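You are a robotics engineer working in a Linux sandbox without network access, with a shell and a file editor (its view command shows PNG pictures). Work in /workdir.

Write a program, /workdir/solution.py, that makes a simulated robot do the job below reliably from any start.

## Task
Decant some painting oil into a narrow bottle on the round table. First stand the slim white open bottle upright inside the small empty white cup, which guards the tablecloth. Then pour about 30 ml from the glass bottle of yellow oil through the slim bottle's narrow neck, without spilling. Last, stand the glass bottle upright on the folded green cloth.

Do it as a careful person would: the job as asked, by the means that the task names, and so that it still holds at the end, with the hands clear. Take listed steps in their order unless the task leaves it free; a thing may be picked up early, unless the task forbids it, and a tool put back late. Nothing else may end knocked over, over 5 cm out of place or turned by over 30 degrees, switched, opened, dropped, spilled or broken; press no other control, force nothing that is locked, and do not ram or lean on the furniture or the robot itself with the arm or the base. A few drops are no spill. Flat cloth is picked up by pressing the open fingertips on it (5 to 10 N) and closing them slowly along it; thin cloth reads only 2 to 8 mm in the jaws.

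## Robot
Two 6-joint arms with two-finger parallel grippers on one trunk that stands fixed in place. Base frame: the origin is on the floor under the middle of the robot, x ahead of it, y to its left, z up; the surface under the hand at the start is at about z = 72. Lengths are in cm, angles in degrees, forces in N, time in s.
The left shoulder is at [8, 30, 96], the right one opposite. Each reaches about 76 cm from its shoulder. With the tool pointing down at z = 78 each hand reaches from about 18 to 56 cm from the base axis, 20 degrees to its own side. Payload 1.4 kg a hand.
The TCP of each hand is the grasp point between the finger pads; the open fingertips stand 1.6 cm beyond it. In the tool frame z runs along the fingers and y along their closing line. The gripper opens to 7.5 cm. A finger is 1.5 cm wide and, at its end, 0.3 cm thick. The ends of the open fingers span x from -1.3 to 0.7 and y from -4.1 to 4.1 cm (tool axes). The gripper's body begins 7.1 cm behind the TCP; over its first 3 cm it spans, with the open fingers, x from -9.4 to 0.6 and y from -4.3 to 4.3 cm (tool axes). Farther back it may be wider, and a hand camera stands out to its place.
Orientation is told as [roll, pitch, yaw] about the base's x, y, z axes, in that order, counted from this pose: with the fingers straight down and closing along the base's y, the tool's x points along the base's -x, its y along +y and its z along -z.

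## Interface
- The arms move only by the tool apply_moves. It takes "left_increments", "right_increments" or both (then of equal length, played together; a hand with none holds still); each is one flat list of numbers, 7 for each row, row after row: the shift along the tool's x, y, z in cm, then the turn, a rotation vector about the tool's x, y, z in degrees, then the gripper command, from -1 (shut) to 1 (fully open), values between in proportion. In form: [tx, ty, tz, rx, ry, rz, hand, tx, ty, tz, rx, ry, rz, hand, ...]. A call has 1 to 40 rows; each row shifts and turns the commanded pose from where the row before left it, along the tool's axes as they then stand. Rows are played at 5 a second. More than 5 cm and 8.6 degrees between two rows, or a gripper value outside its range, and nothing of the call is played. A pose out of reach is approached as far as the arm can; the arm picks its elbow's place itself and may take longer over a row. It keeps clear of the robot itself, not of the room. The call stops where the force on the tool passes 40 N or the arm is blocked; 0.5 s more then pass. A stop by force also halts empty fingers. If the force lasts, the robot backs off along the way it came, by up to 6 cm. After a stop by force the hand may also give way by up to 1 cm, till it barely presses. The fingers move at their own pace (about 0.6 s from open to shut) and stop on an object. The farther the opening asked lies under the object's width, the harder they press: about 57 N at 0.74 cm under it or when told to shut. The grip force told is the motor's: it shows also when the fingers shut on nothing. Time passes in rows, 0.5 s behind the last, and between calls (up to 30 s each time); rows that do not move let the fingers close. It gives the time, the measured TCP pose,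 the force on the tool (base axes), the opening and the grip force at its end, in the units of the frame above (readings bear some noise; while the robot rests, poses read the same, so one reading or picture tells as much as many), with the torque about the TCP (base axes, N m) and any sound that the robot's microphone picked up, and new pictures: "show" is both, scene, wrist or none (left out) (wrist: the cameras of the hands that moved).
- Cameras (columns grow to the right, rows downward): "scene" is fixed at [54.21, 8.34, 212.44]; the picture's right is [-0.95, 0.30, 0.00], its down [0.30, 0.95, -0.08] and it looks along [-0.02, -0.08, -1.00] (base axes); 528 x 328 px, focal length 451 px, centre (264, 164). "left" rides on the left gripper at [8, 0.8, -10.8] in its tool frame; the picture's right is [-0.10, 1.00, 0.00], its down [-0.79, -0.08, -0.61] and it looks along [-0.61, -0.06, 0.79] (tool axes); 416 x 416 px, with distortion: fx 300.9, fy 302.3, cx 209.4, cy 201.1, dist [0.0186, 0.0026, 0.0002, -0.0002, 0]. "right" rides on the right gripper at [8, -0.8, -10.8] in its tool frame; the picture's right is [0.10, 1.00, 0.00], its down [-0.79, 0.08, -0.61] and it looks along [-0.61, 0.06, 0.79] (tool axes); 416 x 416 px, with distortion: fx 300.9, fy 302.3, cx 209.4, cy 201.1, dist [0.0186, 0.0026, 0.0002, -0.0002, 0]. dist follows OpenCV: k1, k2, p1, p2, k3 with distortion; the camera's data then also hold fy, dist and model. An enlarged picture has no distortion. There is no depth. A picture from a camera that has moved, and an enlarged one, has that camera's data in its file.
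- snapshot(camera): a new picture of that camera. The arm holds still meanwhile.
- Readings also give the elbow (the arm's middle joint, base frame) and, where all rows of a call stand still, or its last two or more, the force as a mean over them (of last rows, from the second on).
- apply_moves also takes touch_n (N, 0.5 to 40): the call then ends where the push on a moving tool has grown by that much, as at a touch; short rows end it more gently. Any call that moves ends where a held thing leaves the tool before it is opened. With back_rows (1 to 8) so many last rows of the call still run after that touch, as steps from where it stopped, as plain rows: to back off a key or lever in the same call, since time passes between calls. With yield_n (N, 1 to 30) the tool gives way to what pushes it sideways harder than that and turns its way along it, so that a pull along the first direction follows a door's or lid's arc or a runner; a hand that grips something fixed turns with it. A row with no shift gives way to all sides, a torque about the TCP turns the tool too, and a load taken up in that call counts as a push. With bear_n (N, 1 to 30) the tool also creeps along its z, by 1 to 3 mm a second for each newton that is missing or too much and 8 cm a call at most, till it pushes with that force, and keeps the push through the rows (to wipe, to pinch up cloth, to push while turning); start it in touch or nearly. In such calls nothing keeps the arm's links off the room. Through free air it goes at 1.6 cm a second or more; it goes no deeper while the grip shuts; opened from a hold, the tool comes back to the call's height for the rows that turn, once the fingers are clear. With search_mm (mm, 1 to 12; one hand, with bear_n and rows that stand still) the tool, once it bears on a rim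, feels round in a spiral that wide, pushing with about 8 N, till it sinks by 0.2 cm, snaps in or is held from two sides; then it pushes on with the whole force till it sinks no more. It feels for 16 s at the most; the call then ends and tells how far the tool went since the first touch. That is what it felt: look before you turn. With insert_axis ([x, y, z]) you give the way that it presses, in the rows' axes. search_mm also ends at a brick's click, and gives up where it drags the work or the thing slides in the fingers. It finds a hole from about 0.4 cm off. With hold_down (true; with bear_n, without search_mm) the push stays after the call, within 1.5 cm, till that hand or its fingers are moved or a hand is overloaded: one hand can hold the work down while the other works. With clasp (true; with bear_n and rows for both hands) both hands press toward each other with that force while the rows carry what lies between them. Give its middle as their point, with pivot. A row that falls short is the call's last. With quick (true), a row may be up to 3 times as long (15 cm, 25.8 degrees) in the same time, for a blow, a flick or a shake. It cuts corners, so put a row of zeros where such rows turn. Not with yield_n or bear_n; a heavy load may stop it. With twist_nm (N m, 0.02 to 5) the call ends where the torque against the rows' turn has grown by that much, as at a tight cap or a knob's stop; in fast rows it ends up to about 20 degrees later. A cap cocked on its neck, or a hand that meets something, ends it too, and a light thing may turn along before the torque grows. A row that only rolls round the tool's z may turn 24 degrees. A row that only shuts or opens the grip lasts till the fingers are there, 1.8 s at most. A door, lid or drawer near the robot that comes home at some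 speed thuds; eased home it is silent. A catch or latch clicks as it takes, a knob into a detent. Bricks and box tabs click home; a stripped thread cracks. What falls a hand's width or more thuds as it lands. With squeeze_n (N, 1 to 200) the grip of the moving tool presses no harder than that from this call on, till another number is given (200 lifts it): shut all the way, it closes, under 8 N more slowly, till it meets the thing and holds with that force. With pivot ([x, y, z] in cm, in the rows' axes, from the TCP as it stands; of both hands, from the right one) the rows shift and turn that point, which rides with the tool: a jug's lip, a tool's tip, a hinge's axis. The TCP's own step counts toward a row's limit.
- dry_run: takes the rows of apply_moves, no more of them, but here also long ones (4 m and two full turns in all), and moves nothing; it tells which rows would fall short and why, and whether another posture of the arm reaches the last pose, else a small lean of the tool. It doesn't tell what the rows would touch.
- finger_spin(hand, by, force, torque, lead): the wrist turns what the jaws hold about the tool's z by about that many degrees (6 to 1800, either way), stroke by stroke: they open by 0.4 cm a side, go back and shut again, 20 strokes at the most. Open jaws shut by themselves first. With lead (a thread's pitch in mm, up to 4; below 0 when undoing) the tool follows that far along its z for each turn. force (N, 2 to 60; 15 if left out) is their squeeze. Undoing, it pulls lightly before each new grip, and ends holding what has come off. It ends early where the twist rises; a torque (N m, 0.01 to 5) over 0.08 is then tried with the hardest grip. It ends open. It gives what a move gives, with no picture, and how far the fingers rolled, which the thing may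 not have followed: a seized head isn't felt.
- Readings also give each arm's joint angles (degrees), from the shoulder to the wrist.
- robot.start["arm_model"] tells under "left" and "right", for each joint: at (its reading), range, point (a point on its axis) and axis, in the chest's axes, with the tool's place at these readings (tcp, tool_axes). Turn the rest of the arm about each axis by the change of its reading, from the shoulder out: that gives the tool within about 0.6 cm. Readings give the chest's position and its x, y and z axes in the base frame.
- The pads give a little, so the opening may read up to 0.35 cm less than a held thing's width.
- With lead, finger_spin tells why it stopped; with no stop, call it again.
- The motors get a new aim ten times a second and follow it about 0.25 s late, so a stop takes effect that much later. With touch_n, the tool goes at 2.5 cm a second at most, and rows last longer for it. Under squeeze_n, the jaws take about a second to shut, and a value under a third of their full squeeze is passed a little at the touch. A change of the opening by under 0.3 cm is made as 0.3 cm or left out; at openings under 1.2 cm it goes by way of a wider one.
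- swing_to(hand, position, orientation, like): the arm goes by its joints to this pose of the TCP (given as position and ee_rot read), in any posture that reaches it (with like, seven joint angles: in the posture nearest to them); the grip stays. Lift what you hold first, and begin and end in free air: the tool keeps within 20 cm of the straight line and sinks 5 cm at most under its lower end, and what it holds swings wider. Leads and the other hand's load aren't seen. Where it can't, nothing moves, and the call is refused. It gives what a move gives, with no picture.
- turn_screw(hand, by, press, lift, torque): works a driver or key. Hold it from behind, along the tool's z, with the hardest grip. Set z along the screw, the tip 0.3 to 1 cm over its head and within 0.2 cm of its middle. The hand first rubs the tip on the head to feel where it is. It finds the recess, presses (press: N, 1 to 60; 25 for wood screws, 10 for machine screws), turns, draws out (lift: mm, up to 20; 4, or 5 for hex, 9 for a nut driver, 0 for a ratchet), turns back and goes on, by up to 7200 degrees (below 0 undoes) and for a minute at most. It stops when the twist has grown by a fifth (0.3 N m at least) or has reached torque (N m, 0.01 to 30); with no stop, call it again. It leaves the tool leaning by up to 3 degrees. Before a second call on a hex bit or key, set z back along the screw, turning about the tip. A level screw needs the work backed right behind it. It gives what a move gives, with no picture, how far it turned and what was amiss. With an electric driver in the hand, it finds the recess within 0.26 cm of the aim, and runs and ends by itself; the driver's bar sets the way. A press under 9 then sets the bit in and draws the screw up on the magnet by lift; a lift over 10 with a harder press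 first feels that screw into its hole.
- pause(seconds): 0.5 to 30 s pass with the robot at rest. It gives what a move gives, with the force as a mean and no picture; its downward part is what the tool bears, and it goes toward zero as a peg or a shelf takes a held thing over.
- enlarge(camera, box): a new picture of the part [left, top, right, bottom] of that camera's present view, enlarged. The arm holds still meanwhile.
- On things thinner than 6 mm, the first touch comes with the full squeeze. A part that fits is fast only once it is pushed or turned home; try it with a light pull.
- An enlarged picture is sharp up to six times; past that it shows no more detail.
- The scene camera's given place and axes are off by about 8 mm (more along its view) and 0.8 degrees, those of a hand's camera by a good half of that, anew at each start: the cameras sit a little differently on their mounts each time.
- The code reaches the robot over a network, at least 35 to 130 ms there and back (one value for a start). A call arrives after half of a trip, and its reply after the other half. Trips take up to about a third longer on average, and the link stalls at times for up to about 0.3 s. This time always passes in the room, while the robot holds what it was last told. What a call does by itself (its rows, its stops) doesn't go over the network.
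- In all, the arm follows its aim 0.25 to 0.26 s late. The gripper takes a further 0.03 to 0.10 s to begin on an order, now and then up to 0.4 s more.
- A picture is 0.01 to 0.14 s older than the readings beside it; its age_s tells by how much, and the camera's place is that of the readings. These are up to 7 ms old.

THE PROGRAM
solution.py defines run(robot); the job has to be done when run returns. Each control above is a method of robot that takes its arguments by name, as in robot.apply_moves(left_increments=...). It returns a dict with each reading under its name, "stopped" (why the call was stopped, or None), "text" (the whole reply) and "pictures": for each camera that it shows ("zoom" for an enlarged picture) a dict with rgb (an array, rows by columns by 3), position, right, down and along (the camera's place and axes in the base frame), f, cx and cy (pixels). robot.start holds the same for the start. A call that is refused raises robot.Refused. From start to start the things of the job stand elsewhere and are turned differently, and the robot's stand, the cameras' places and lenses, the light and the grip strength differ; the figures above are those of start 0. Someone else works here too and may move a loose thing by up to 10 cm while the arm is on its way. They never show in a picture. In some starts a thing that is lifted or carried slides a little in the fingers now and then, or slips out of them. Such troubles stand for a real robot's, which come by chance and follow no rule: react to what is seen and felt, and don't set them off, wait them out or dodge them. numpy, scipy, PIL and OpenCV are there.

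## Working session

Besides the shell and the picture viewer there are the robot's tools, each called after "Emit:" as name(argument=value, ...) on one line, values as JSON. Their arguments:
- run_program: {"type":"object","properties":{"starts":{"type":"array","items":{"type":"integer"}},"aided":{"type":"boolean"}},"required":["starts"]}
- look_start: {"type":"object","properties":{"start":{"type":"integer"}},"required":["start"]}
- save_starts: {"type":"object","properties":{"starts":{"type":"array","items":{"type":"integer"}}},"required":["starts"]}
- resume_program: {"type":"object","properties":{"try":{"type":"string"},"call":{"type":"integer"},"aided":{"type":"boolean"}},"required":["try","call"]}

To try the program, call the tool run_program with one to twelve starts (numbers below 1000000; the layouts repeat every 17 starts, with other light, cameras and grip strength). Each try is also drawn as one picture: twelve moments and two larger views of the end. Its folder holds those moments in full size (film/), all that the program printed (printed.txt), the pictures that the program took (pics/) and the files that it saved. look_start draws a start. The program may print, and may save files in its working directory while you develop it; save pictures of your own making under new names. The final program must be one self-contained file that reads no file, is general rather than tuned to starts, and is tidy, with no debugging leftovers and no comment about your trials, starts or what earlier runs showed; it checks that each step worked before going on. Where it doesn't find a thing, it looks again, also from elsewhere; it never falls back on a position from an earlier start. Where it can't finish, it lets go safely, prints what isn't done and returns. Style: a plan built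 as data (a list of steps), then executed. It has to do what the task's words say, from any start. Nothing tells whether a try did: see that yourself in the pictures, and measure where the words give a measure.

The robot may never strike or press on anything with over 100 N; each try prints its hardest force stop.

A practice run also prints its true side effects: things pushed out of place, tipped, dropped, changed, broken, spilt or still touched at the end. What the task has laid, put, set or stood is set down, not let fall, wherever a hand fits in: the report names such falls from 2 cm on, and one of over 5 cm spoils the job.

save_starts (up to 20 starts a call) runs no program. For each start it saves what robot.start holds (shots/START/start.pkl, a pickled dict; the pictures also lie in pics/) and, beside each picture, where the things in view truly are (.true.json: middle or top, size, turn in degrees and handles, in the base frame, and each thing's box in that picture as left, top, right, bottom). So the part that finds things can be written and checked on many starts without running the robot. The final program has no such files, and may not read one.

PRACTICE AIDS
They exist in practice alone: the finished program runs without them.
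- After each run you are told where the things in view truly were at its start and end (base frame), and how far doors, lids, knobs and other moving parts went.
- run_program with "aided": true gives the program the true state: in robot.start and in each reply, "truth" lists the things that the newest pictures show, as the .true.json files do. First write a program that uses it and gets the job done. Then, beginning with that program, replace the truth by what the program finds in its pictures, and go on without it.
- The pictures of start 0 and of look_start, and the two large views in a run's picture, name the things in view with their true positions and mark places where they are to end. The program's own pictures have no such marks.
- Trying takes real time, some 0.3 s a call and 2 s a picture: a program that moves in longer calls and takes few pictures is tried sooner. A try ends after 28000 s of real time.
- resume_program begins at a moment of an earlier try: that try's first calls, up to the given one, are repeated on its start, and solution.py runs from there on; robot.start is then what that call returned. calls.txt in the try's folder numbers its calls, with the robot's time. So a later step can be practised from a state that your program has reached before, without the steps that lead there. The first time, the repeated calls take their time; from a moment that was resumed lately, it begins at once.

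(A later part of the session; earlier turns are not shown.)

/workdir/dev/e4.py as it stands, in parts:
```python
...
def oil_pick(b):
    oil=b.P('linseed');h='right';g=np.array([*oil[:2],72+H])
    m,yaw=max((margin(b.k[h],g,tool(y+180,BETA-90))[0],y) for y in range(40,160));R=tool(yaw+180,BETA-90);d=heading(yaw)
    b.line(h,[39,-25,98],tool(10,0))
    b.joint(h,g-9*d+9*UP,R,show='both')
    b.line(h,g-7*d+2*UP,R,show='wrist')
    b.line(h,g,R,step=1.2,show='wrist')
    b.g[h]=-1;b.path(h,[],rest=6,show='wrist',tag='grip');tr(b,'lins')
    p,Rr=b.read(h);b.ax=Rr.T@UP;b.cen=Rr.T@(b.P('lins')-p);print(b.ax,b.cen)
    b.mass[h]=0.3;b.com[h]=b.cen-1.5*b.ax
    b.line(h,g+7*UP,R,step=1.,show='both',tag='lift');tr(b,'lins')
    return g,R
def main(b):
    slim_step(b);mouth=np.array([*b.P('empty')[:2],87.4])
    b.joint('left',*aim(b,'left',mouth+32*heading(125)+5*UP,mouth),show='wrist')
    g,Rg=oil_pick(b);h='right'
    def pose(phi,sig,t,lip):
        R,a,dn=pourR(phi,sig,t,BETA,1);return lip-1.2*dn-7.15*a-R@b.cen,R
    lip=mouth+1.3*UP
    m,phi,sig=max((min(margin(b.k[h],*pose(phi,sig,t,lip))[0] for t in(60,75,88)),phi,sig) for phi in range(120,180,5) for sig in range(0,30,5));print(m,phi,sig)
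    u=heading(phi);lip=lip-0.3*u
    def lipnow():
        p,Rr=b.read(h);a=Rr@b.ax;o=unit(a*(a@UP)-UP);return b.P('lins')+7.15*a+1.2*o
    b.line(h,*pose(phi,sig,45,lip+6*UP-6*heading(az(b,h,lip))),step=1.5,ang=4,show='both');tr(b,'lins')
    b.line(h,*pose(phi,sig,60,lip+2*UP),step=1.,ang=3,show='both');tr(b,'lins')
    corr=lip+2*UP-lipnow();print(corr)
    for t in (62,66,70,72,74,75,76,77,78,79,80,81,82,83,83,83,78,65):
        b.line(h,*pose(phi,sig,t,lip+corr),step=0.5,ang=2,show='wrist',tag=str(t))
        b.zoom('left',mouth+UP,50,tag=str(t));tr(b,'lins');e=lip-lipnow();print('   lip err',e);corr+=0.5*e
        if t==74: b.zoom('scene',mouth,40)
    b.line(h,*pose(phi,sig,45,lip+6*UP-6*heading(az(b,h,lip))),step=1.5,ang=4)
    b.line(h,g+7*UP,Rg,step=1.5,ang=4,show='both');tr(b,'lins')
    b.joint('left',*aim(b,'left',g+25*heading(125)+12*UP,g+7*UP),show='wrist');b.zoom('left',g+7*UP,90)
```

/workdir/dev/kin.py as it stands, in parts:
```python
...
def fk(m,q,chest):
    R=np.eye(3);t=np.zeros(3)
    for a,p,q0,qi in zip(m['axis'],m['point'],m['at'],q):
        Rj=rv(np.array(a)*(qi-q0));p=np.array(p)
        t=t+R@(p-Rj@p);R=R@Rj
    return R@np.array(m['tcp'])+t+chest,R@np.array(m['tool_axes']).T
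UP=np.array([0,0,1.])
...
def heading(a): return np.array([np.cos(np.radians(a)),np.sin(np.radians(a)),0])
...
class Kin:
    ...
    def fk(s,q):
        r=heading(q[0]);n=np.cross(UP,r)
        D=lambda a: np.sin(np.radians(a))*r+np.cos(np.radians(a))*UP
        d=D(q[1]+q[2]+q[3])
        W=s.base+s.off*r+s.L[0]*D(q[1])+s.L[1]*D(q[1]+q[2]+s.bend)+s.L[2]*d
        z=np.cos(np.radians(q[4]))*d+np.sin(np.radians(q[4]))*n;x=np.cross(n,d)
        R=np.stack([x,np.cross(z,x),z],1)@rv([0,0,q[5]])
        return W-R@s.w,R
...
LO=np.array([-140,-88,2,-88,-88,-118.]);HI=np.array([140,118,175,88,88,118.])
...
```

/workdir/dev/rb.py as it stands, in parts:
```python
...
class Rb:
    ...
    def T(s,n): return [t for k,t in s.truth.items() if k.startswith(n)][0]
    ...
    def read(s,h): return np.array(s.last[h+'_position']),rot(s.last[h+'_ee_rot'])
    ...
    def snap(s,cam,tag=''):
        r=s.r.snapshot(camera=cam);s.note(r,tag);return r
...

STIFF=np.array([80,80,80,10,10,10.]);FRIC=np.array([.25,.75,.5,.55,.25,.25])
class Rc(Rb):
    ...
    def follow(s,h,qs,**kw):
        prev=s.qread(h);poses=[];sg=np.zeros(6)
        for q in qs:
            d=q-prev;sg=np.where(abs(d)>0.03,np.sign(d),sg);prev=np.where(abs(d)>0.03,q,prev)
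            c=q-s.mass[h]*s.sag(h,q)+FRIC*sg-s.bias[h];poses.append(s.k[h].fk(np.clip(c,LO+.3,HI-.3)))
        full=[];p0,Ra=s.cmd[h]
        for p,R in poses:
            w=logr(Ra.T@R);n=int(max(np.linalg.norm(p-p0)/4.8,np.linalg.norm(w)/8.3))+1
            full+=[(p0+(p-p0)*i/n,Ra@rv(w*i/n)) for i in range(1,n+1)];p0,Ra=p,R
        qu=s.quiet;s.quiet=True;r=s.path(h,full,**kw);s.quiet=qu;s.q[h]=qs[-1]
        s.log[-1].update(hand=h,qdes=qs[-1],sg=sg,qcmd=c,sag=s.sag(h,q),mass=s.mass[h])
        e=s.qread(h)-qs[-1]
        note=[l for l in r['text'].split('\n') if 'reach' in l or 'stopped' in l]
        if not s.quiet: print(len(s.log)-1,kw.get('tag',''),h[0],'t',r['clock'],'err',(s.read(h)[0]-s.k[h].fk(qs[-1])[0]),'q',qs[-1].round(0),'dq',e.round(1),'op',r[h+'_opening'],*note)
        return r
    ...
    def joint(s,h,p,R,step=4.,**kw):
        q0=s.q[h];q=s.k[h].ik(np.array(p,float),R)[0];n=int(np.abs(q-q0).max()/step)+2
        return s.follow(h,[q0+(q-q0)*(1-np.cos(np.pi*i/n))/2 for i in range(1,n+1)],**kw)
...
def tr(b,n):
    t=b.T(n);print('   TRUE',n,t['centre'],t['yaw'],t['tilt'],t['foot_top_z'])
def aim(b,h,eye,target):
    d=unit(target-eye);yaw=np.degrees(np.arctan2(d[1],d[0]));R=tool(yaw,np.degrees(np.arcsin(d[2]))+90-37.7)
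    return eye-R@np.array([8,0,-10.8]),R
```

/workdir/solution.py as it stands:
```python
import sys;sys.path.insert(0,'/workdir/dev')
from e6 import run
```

Emit:
run_program(starts=[15], aided=true)

```text
start 15: the program ran to its end; ended at 79 s after 53 calls; force stops 0; side effects: oil bottle tipped; oil bottle is still touched; picture: runs/009_start15/film.png
truly, at the start (base frame, cm): empty varnish bottle middle [65.5, 15.2, 79.5], turned -127.0 degrees; mixing cup top [61.4, 6.1, 72.4], turned 122.0 degrees; linseed oil bottle middle [49.5, 0.4, 79.1], turned 160.0 degrees; folded cleaning cloth middle [58.4, -16.3, 73.0], turned 169.0 degrees; water tub middle [53.9, -44.8, 78.2], turned -153.0 degrees; white bottle cap middle [37.5, -2.1, 73.1], turned -135.0 degrees; paint tube middle [68.8, -34.4, 72.7], turned 130.0 degrees; mixing cup middle [61.4, 6.1, 75.5], turned 122.0 degrees; paint tube middle [70.3, -36.1, 72.7], turned 130.0 degrees; tube cap middle [72.4, -31.4, 73.1], turned 130.0 degrees; paint tube middle [71.9, -37.9, 72.7], turned 130.0 degrees; narrow white paintbrush middle [76.3, 25.2, 79.2], turned -157.0 degrees; paint tube middle [73.2, -39.8, 72.7], turned 130.0 degrees; red brush pot middle [77.3, 26.7, 77.0], turned -135.0 degrees; wide orange flat paintbrush middle [79.6, 32.3, 83.9], turned -107.0 degrees; paint tube middle [75.0, -41.4, 72.7], turned 130.0 degrees
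truly, at the end (base frame, cm): empty varnish bottle middle [65.5, 15.2, 79.5], turned -127.0 degrees; mixing cup top [61.4, 6.1, 72.4], turned 122.0 degrees; linseed oil bottle middle [79.7, -13.5, 91.5], turned 90.0 degrees; folded cleaning cloth middle [58.4, -16.3, 73.0], turned 169.0 degrees; tube cap middle [82.9, -21.7, 73.1], turned 131.0 degrees; charcoal box middle [88.2, -15.3, 73.0], turned -123.0 degrees; tube cap middle [84.3, -23.6, 73.1], turned 131.0 degrees; paint tube middle [79.4, -24.7, 72.7], turned 131.0 degrees; tube cap middle [86.0, -25.2, 73.1], turned 131.0 degrees; paint tube middle [80.8, -26.7, 72.7], turned 131.0 degrees; paint tube middle [82.5, -28.3, 72.7], turned 131.0 degrees; paint tube middle [84.0, -30.1, 72.7], turned 131.0 degrees; tube cap middle [72.4, -31.4, 73.1], turned 130.0 degrees; orange bottle cap middle [69.3, 1.4, 73.2], turned -135.0 degrees; paint tube middle [85.6, -31.8, 72.7], turned 131.0 degrees; clear tube tray middle [86.5, -32.5, 72.5], turned -139.0 degrees
TRUE lins [49.6, 0.5, 79.2] 160.0 1 [72.0, 86.4]
[ 0.75 -0.01 -0.67] [ 0.25  0.34 -0.13]
6 lift r t 14.7 err [-0.07 -0.11 -0.35] q [ 18.  58.  67.  47.  47. 101.] dq [-0.1  0.3  0.2 -0.1  0.2 -0.1] op 5.74
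   TRUE lins [49.7, 0.4, 85.6] 159.0 1 [78.4, 92.8]
a dt 1.0 gap 7.46 ang 9.3 mv 3.63 [ 0.1 -3.5 -1.1 -4.6 -0.   0.8] 
b relax dt 1.6 gap 3.70 ang 5.5 mv 4.87 [ 0.  -1.6  0.1 -3.9  0.3  0.6] 
b2 relax dt 1.8 gap 5.92 ang 7.8 mv 3.00 [ 0.1 -1.1 -3.8 -2.8  0.2  0.8] 
c slow dt 4.8 gap 6.18 ang 8.3 mv 5.72 [-0.1 -2.4 -1.3 -4.5  0.2  0.7] 
d medium dt 2.8 gap 5.03 ang 6.7 mv 9.85 [-0.  -2.4 -0.1 -4.1  0.3  0.7] 
[ 10.  72.  36.   2.  -5. 108.] [ 0 -1  0 -1  0  0]
0 dt 0.9 gap 6.56 ang 8.6 mv 0.46 [-0.1 -2.2 -2.3 -4.   0.2  0.7] 
1 dt 1.2 gap 9.49 ang 13.7 mv 2.53 [-0.2 -3.  -2.7 -7.9  0.3  1.1] stopped in row 1 (right hand): the arm w
[ 10.  72.  36.   2.  -5. 108.] [ 0 -1 -1  0  0  0]
0 dt 0.8 gap 11.27 ang 15.8 mv 2.02 [-0.1 -2.4 -5.9 -7.3  0.4  1.4] 
1 dt 0.8 gap 11.66 ang 16.0 mv 0.17 [-0.  -2.7 -5.9 -7.2  0.4  1.2] 
2 dt 0.8 gap 12.19 ang 16.5 mv 0.04 [-0.  -2.8 -6.4 -7.1  0.3  1.3] 
3 dt 0.8 gap 12.03 ang 16.3 mv 0.70 [-0.  -3.  -6.1 -7.   0.6  1.2] 
4 dt 0.8 gap 11.54 ang 15.6 mv 1.04 [-0.1 -3.2 -5.1 -7.1  0.7  1.2] 
5 dt 0.8 gap 12.09 ang 16.3 mv 0.07 [-0.  -3.3 -5.5 -7.3  0.7  1.3] 
6 dt 0.7 gap 11.89 ang 16.1 mv 0.74 [-0.  -3.5 -4.9 -7.5  0.7  1.2] 
[ 10.  25. 105. -22.  -5. 108.] [ 0. -1. -1. -1.  0.  0.]
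0 dt 0.8 gap 9.09 ang 16.7 mv 0.53 [ -0.4  -4.3   0.9 -13.1   0.8   1.2] 
1 dt 0.8 gap 9.35 ang 17.0 mv 0.32 [ -0.2  -4.5   1.  -13.2   0.4   1.2] 
2 dt 0.8 gap 9.53 ang 17.2 mv 0.44 [ -0.2  -4.8   1.1 -13.3   0.7   1.2] 
3 dt 0.7 gap 9.68 ang 17.4 mv 0.48 [ -0.3  -5.    1.3 -13.5   0.7   1.4] 
4 dt 0.8 gap 10.14 ang 18.0 mv 0.18 [ -0.2  -5.3   1.2 -13.7   0.6   1.3] 
5 dt 0.8 gap 10.18 ang 18.0 mv 0.57 [ -0.2  -5.5   1.4 -13.7   0.7   1.3] 
6 dt 0.9 gap 10.14 ang 17.7 mv 0.62 [ -0.2  -5.5   1.4 -13.4   0.6   1.4] 
[ 10.  72.  36.   2.  -5. 108.] [ 0. -1. -1. -1.  0.  0.]
0 dt 0.9 gap 11.60 ang 15.8 mv 3.05 [-0.2 -2.4 -6.5 -6.7  0.7  1.3] 
1 dt 0.7 gap 11.86 ang 16.2 mv 0.38 [-0.2 -2.5 -6.6 -6.9  0.7  1.3] 
2 dt 0.8 gap 12.21 ang 16.6 mv 0.30 [-0.2 -2.9 -6.3 -7.2  0.8  1.4] 
3 dt 0.8 gap 12.38 ang 16.6 mv 0.47 [-0.2 -2.8 -6.7 -6.9  0.8  1.3] 
4 dt 0.8 gap 12.54 ang 16.6 mv 0.48 [-0.2 -3.1 -6.6 -6.8  0.6  1.3] 
5 dt 0.8 gap 11.79 ang 16.1 mv 1.40 [-0.2 -3.  -5.5 -7.4  0.7  1.4] 
6 dt 0.8 gap 11.99 ang 16.3 mv 0.45 [-0.3 -3.2 -5.5 -7.5  0.8  1.3]
```

```bash
cd /workdir; cat runs/009_start15/printed.txt | cut -c1-150 | sed -n 9,18p
```

```text
   TRUE lins [49.7, 0.4, 85.6] 159.0 1 [78.4, 92.8]
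a dt 1.0 gap 7.46 ang 9.3 mv 3.63 [ 0.1 -3.5 -1.1 -4.6 -0.   0.8] 
b relax dt 1.6 gap 3.70 ang 5.5 mv 4.87 [ 0.  -1.6  0.1 -3.9  0.3  0.6] 
b2 relax dt 1.8 gap 5.92 ang 7.8 mv 3.00 [ 0.1 -1.1 -3.8 -2.8  0.2  0.8] 
c slow dt 4.8 gap 6.18 ang 8.3 mv 5.72 [-0.1 -2.4 -1.3 -4.5  0.2  0.7] 
d medium dt 2.8 gap 5.03 ang 6.7 mv 9.85 [-0.  -2.4 -0.1 -4.1  0.3  0.7] 
[ 10.  72.  36.   2.  -5. 108.] [ 0 -1  0 -1  0  0]
0 dt 0.9 gap 6.56 ang 8.6 mv 0.46 [-0.1 -2.2 -2.3 -4.   0.2  0.7] 
1 dt 1.2 gap 9.49 ang 13.7 mv 2.53 [-0.2 -3.  -2.7 -7.9  0.3  1.1] stopped in row 1 (right hand): the arm w
[ 10.  72.  36.   2.  -5. 108.] [ 0 -1 -1  0  0  0]
```

```bash
cd /workdir
python3 - <<'E'
s=open('dev/rb.py').read()
s=s.replace("        full=[];p0,Ra=s.cmd[h]\n","        if s.mass[h]>0.1: poses+=[poses[-1],s.k[h].fk(np.clip(c-FRIC*sg,LO+.3,HI-.3))]\n        full=[];p0,Ra=s.cmd[h]\n")
s=s.replace("FRIC=np.array([.25,.75,.5,.55,.25,.25])","FRIC=np.array([.25,.85,.55,.55,.25,.25])")
open('dev/rb.py','w').write(s)
s=open('dev/e4.py').read()
s=s.replace("(62,66,70,72,74,75,76,77,78,79,80,81,82,83,83,83,78,65)","(62,68,74,77,78,79,80,81,82,83,84,85,85,85,85,78,65)").replace("b.mass[h]=0.3;","b.mass[h]=0.32;")
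s=s.replace("mouth+32*heading(125)+5*UP","mouth+30*heading(108)+3*UP").replace("if t==74","if t==83").replace("lip=mouth+1.3*UP","lip=mouth+1.1*UP").replace("tr(b,'lins');e=lip-lipnow();print('   lip err',e)","e=lip-lipnow();print('   lip err',e,b.T('lins')['tilt'])")
s=s.replace("b.joint('left',*aim(b,'left',g+25","b.snap('scene');b.joint('left',*aim(b,'left',g+25")
open('dev/e4.py','w').write(s)
E
sed -i 's/from e6/from e4/' solution.py
```

```text
(no output)
```

Emit:
run_program(starts=[15], aided=true)

```text
start 15: the program ran to its end; ended at 86 s after 61 calls; force stops 0; side effects: oil bottle is still touched; picture: runs/010_start15/film.png
truly, at the start (base frame, cm): empty varnish bottle middle [65.5, 15.2, 79.5], turned -127.0 degrees; mixing cup top [61.4, 6.1, 72.4], turned 122.0 degrees; linseed oil bottle middle [49.5, 0.4, 79.1], turned 160.0 degrees; folded cleaning cloth middle [58.4, -16.3, 73.0], turned 169.0 degrees; water tub middle [53.9, -44.8, 78.2], turned -153.0 degrees; white bottle cap middle [37.5, -2.1, 73.1], turned -135.0 degrees; paint tube middle [68.8, -34.4, 72.7], turned 130.0 degrees; mixing cup middle [61.4, 6.1, 75.5], turned 122.0 degrees; paint tube middle [70.3, -36.1, 72.7], turned 130.0 degrees; tube cap middle [72.4, -31.4, 73.1], turned 130.0 degrees; paint tube middle [71.9, -37.9, 72.7], turned 130.0 degrees; narrow white paintbrush middle [76.3, 25.2, 79.2], turned -157.0 degrees; paint tube middle [73.2, -39.8, 72.7], turned 130.0 degrees; red brush pot middle [77.3, 26.7, 77.0], turned -135.0 degrees; wide orange flat paintbrush middle [79.6, 32.3, 83.9], turned -107.0 degrees; paint tube middle [75.0, -41.4, 72.7], turned 130.0 degrees
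truly, at the end (base frame, cm): empty varnish bottle middle [61.5, 6.3, 79.9], turned -136.0 degrees; mixing cup top [61.4, 6.1, 72.4], turned 122.0 degrees; linseed oil bottle middle [49.9, 0.6, 86.1], turned 159.0 degrees; folded cleaning cloth middle [58.4, -16.3, 73.0], turned 169.0 degrees; mixing cup middle [61.4, 6.1, 75.5], turned 122.0 degrees; white bottle cap middle [37.5, -2.1, 73.1], turned -135.0 degrees; orange bottle cap middle [69.3, 1.4, 73.2], turned -135.0 degrees; narrow white paintbrush middle [76.3, 25.2, 79.2], turned -157.0 degrees; dark putty eraser middle [83.1, 11.3, 72.9]; black round paintbrush middle [81.2, 22.6, 84.4], turned -153.0 degrees; wide white paintbrush middle [79.3, 25.3, 79.3], turned -138.0 degrees; red brush pot middle [77.3, 26.7, 77.0], turned -135.0 degrees; fine round paintbrush middle [81.4, 23.7, 83.2], turned -130.0 degrees; brown round paintbrush middle [81.8, 24.1, 82.8], turned -130.0 degrees; capped round paintbrush middle [82.5, 24.1, 85.7], turned -147.0 degrees; paint tube middle [79.4, -24.7, 72.7], turned 131.0 degrees
5 -0.11  0.28] 74
28 77 r t 58.1 err [-0.07 -0.1  -0.61] q [ 26.  56.  73. -15. -11.  91.] dq [-0.1  0.4  0.3 -0.4  0.1  0. ] op 5.74
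   lip err [-0.03  0.17  0.57] 77
30 78 r t 59.4 err [ 0.05 -0.15 -0.54] q [ 26.  56.  73. -15. -11.  90.] dq [-0.1  0.5  0.2 -0.6  0.1 -0.1] op 5.74
   lip err [-0.13  0.16  0.23] 78
32 79 r t 60.7 err [ 0.   -0.25 -0.41] q [ 26.  55.  73. -16. -12.  90.] dq [-0.2  0.2  0.4 -0.3  0.2 -0.1] op 5.74
   lip err [-0.02  0.07 -0.07] 79
34 80 r t 62.0 err [ 0.06 -0.15 -0.29] q [ 27.  55.  74. -17. -12.  89.] dq [-0.2  0.3 -0.1  0.1  0.4 -0.1] op 5.74
   lip err [-0.11 -0.02 -0.15] 80
36 81 r t 63.3 err [-0.03 -0.21 -0.5 ] q [ 27.  55.  74. -18. -12.  88.] dq [-0.1  0.3  0.5 -0.5 -0.1 -0. ] op 5.74
   lip err [ 0.07 -0.05  0.19] 81
38 82 r t 64.6 err [ 0.1  -0.08 -0.26] q [ 27.  55.  75. -19. -13.  87.] dq [-0.1  0.4 -0.2 -0.2  0.2 -0.2] op 5.74
   lip err [-0.11 -0.02 -0.16] 82
40 83 r t 65.9 err [ 0.12 -0.14 -0.32] q [ 27.  55.  75. -20. -13.  86.] dq [-0.2  0.5 -0.1 -0.4  0.3 -0.2] op 5.74
   lip err [-0.12 -0.02  0.06] 83
43 84 r t 67.2 err [ 0.04 -0.2  -0.47] q [ 27.  55.  76. -21. -14.  86.] dq [-0.2  0.4  0.3 -0.5  0.1  0. ] op 5.74
   lip err [-0.04  0.06  0.17] 84
45 85 r t 68.5 err [ 0.09 -0.17 -0.25] q [ 27.  55.  76. -22. -14.  85.] dq [-0.2  0.3  0.1 -0.4  0.3 -0.1] op 5.74
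   lip err [-0.03 -0.01 -0.09] 85
47 85 r t 69.8 err [ 0.05 -0.2  -0.28] q [ 27.  55.  76. -22. -14.  85.] dq [-0.1  0.2  0.3 -0.5 -0.1 -0.2] op 5.74
   lip err [-0.05  0.06  0.03] 86
49 85 r t 71.1 err [ 0.07 -0.15 -0.16] q [ 27.  54.  76. -22. -14.  85.] dq [-0.2  0.2  0.2 -0.5  0.2  0. ] op 5.74
   lip err [ 0.07 -0.11 -0.09] 85
51 85 r t 72.4 err [0.07 0.01 0.03] q [ 27.  55.  76. -22. -14.  85.] dq [-0.   0.1 -0.1 -0.2  0.1  0. ] op 5.74
   lip err [-0.03 -0.11 -0.38] 86
53 78 r t 74.3 err [0.08 0.11 0.61] q [ 26.  55.  74. -16. -11.  90.] dq [ 0.1 -0.3  0.1 -0.7 -0.1 -0.2] op 5.74
   lip err [ 0.1  -0.21 -0.8 ] 79
55 65 r t 76.8 err [0.04 0.21 0.55] q [ 25.  58.  69.  -6.  -5. 100.] dq [ 0.2 -0.4  0.6 -1.5 -0.3  0.1] op 5.74
   lip err [ 0.32 -0.26 -0.52] 66
57  r t 79.1 err [-0.    0.01 -0.08] q [ 22.  46.  83.   3.   8. 112.] dq [ 0.  -0.1  0.7 -1.2 -0.2 -0. ] op 5.71
58  r t 82.8 err [0.18 0.13 0.05] q [ 18.  58.  67.  47.  47. 101.] dq [ 0.1  0.2 -0.4 -0.2 -0.1  0.2] op 5.71
   TRUE lins [49.9, 0.6, 86.1] 159.0 0 [78.9, 93.3]
60  l t 86.3 err [-0.08 -0.1  -0.05] q [-23.  14. 118.  11. -20.  25.] dq [-0.1 -0.   0.2 -0.2 -0.1 -0. ] op 7.51
```

```bash
cd /workdir; ls runs; ls runs/010_start15 runs/010_start15/pics; cat runs/010_start15/printed.txt | tail -60
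```

```text
002_start0
003_start15
004_start10
005_start15
006_start14
007_start14
008_start15
009_start15
010_start15
runs/010_start15:
calls.txt
film
film.png
log.pkl
pics
printed.txt
solution.py

runs/010_start15/pics:
000_left.json
000_left.png
000_right.json
000_right.png
000_scene.json
000_scene.png
003_left.json
003_left.png
009_left.json
009_left.png
009_scene.json
009_scene.png
011_left.json
011_left.png
014_left.json
014_left.png
014_scene.json
014_scene.png
016_left.json
016_left.png
019_right.json
019_right.png
019_scene.json
019_scene.png
020_right.json
020_right.png
021_right.json
021_right.png
022_right.json
022_right.png
024_right.json
024_right.png
024_scene.json
024_scene.png
025_right.json
025_right.png
025_scene.json
025_scene.png
026_right.json
026_right.png
026_scene.json
026_scene.png
027_right.json
027_right.png
028_zoom.json
028_zoom.png
029_right.json
029_right.png
030_zoom.json
030_zoom.png
031_right.json
031_right.png
032_zoom.json
032_zoom.png
033_right.json
033_right.png
035_zoom.json
035_zoom.png
036_right.json
036_right.png
037_zoom.json
037_zoom.png
038_right.json
038_right.png
039_zoom.json
039_zoom.png
040_right.json
040_right.png
041_zoom.json
041_zoom.png
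042_right.json
042_right.png
044_zoom.json
044_zoom.png
045_right.json
045_right.png
046_zoom.json
046_zoom.png
047_right.json
047_right.png
048_zoom.json
048_zoom.png
049_zoom.json
049_zoom.png
050_right.json
050_right.png
051_zoom.json
051_zoom.png
052_right.json
052_right.png
054_zoom.json
054_zoom.png
055_right.json
055_right.png
056_zoom.json
056_zoom.png
057_right.json
057_right.png
058_zoom.json
058_zoom.png
059_right.json
059_right.png
060_zoom.json
060_zoom.png
061_right.json
061_right.png
063_zoom.json
063_zoom.png
064_right.json
064_right.png
065_zoom.json
065_zoom.png
067_right.json
067_right.png
067_scene.json
067_scene.png
068_scene.json
068_scene.png
069_left.json
069_left.png
070_zoom.json
070_zoom.png
9 down l t 20.0 err [0.06 0.02 0.17] q [-23.  46.  93. -19.  -0.   0.] dq [ 0.  -0.2  0.4 -0.8 -0.  -0. ] op 2.93
   TRUE empty [61.4, 6.4, 79.9] -136.0 1 [72.4, 87.4]
10 open l t 22.2 err [ 0.24 -0.2   1.08] F [0.5, -0.2, 0.0] q [-23.  46.  94. -20.  -0.  -0.] dq [-0.1 -1.  -0.1 -0.2 -0.1 -0. ] op 7.51 
11  l t 23.8 err [-0.11 -0.06 -0.05] q [-23.  26. 119. -26.  -0.   0.] dq [-0.1 -0.1  0.   0.2  0.  -0.1] op 7.51
   TRUE empty [61.5, 6.3, 79.9] -136.0 0 [72.4, 87.4]
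12  l t 25.9 err [0.09 0.14 0.18] q [-23.   8. 107.  20.  -0.   0.] dq [ 0.2 -0.3  0.1 -0.2 -0.1  0.3] op 7.51
13  l t 30.2 err [-0.13 -0.01 -0.12] q [  1.  45.  69.  49. -44.  66.] dq [-0.1 -0.1  0.2  0.   0.4 -0.3] op 7.51
14  r t 32.0 err [-0.11  0.    0.09] q [ 9. 24. 76. 80.  0. -1.] dq [-0.1  0.1 -0.2  0.5  0.4 -0.2] op 7.51
15  r t 37.3 err [ 0.3  -0.11  0.09] q [ 8. 59. 59. 65. 48. 85.] dq [-0.2 -0.1 -0.1 -0.7 -0.1 -0. ] op 7.51
16  r t 38.8 err [ 0.13 -0.21 -0.08] q [10. 65. 65. 51. 48. 89.] dq [-0.2  0.2 -0.4  0.3 -0.2 -0.2] op 7.51
17  r t 40.8 err [-0.25  0.04 -0.16] q [ 18.  66.  68.  38.  47. 101.] dq [ 0.1 -0.2  0.8 -0.5  0.   0.2] op 7.51
18 grip r t 42.8 err [0.23 0.04 0.89] F [-1.6, -0.1, 2.3] q [ 18.  66.  69.  38.  48. 101.] dq [-0.1 -0.9  0.   0.2  0.5 -0.1] op 5.74 
   TRUE lins [49.6, 0.5, 79.2] 160.0 1 [72.0, 86.4]
[ 0.74 -0.   -0.67] [ 0.2   0.33 -0.24]
19 lift r t 45.4 err [ 0.05  0.06 -0.17] q [ 18.  58.  67.  47.  47. 101.] dq [ 0.   0.2  0.  -0.5 -0.  -0.2] op 5.74
   TRUE lins [49.8, 0.5, 85.9] 160.0 0 [78.7, 93.1]
14.415955616245483 145 20
20  r t 49.2 err [-0.17 -0.09 -0.36] q [ 22.  46.  83.   3.   8. 112.] dq [ 0.  -0.   0.7 -0.4 -0.2  0.1] op 5.74
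   TRUE lins [61.4, -0.4, 88.2] 132.0 45 [80.9, 95.6]
21  r t 51.7 err [0.17 0.02 0.59] q [ 25.  60.  65.  -1.  -2. 103.] dq [ 0.  -0.4  0.2 -0.8 -0.2  0.2] op 5.74
   TRUE lins [67.6, 2.4, 86.5] 126.0 61 [80.1, 92.8]
[-0.25 -0.17  1.55]
22 62 r t 52.9 err [ 0.13 -0.11 -0.31] q [ 25.  59.  67.  -4.  -3. 102.] dq [-0.2  0.5 -0.1 -0.5  0.2  0.1] op 5.74
   lip err [ 0.09 -0.01  0.82] 62
24 68 r t 54.8 err [ 0.01 -0.12 -0.43] q [25. 58. 69. -8. -6. 98.] dq [-0.1  0.4  0.4 -0.7 -0.1  0.2] op 5.74
   lip err [0.13 0.04 0.76] 68
26 74 r t 56.6 err [ 0.07 -0.06 -0.21] q [ 26.  57.  71. -12.  -9.  93.] dq [-0.1  0.3 -0.2 -0.1  0.2  0.2] op 5.74
   lip err [-0.05 -0.11  0.28] 74
28 77 r t 58.1 err [-0.07 -0.1  -0.61] q [ 26.  56.  73. -15. -11.  91.] dq [-0.1  0.4  0.3 -0.4  0.1  0. ] op 5.74
   lip err [-0.03  0.17  0.57] 77
30 78 r t 59.4 err [ 0.05 -0.15 -0.54] q [ 26.  56.  73. -15. -11.  90.] dq [-0.1  0.5  0.2 -0.6  0.1 -0.1] op 5.74
   lip err [-0.13  0.16  0.23] 78
32 79 r t 60.7 err [ 0.   -0.25 -0.41] q [ 26.  55.  73. -16. -12.  90.] dq [-0.2  0.2  0.4 -0.3  0.2 -0.1] op 5.74
   lip err [-0.02  0.07 -0.07] 79
34 80 r t 62.0 err [ 0.06 -0.15 -0.29] q [ 27.  55.  74. -17. -12.  89.] dq [-0.2  0.3 -0.1  0.1  0.4 -0.1] op 5.74
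   lip err [-0.11 -0.02 -0.15] 80
36 81 r t 63.3 err [-0.03 -0.21 -0.5 ] q [ 27.  55.  74. -18. -12.  88.] dq [-0.1  0.3  0.5 -0.5 -0.1 -0. ] op 5.74
   lip err [ 0.07 -0.05  0.19] 81
38 82 r t 64.6 err [ 0.1  -0.08 -0.26] q [ 27.  55.  75. -19. -13.  87.] dq [-0.1  0.4 -0.2 -0.2  0.2 -0.2] op 5.74
   lip err [-0.11 -0.02 -0.16] 82
40 83 r t 65.9 err [ 0.12 -0.14 -0.32] q [ 27.  55.  75. -20. -13.  86.] dq [-0.2  0.5 -0.1 -0.4  0.3 -0.2] op 5.74
   lip err [-0.12 -0.02  0.06] 83
43 84 r t 67.2 err [ 0.04 -0.2  -0.47] q [ 27.  55.  76. -21. -14.  86.] dq [-0.2  0.4  0.3 -0.5  0.1  0. ] op 5.74
   lip err [-0.04  0.06  0.17] 84
45 85 r t 68.5 err [ 0.09 -0.17 -0.25] q [ 27.  55.  76. -22. -14.  85.] dq [-0.2  0.3  0.1 -0.4  0.3 -0.1] op 5.74
   lip err [-0.03 -0.01 -0.09] 85
47 85 r t 69.8 err [ 0.05 -0.2  -0.28] q [ 27.  55.  76. -22. -14.  85.] dq [-0.1  0.2  0.3 -0.5 -0.1 -0.2] op 5.74
   lip err [-0.05  0.06  0.03] 86
49 85 r t 71.1 err [ 0.07 -0.15 -0.16] q [ 27.  54.  76. -22. -14.  85.] dq [-0.2  0.2  0.2 -0.5  0.2  0. ] op 5.74
   lip err [ 0.07 -0.11 -0.09] 85
51 85 r t 72.4 err [0.07 0.01 0.03] q [ 27.  55.  76. -22. -14.  85.] dq [-0.   0.1 -0.1 -0.2  0.1  0. ] op 5.74
   lip err [-0.03 -0.11 -0.38] 86
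53 78 r t 74.3 err [0.08 0.11 0.61] q [ 26.  55.  74. -16. -11.  90.] dq [ 0.1 -0.3  0.1 -0.7 -0.1 -0.2] op 5.74
   lip err [ 0.1  -0.21 -0.8 ] 79
55 65 r t 76.8 err [0.04 0.21 0.55] q [ 25.  58.  69.  -6.  -5. 100.] dq [ 0.2 -0.4  0.6 -1.5 -0.3  0.1] op 5.74
   lip err [ 0.32 -0.26 -0.52] 66
57  r t 79.1 err [-0.    0.01 -0.08] q [ 22.  46.  83.   3.   8. 112.] dq [ 0.  -0.1  0.7 -1.2 -0.2 -0. ] op 5.71
58  r t 82.8 err [0.18 0.13 0.05] q [ 18.  58.  67.  47.  47. 101.] dq [ 0.1  0.2 -0.4 -0.2 -0.1  0.2] op 5.71
   TRUE lins [49.9, 0.6, 86.1] 159.0 0 [78.9, 93.3]
60  l t 86.3 err [-0.08 -0.1  -0.05] q [-23.  14. 118.  11. -20.  25.] dq [-0.1 -0.   0.2 -0.2 -0.1 -0. ] op 7.51
```

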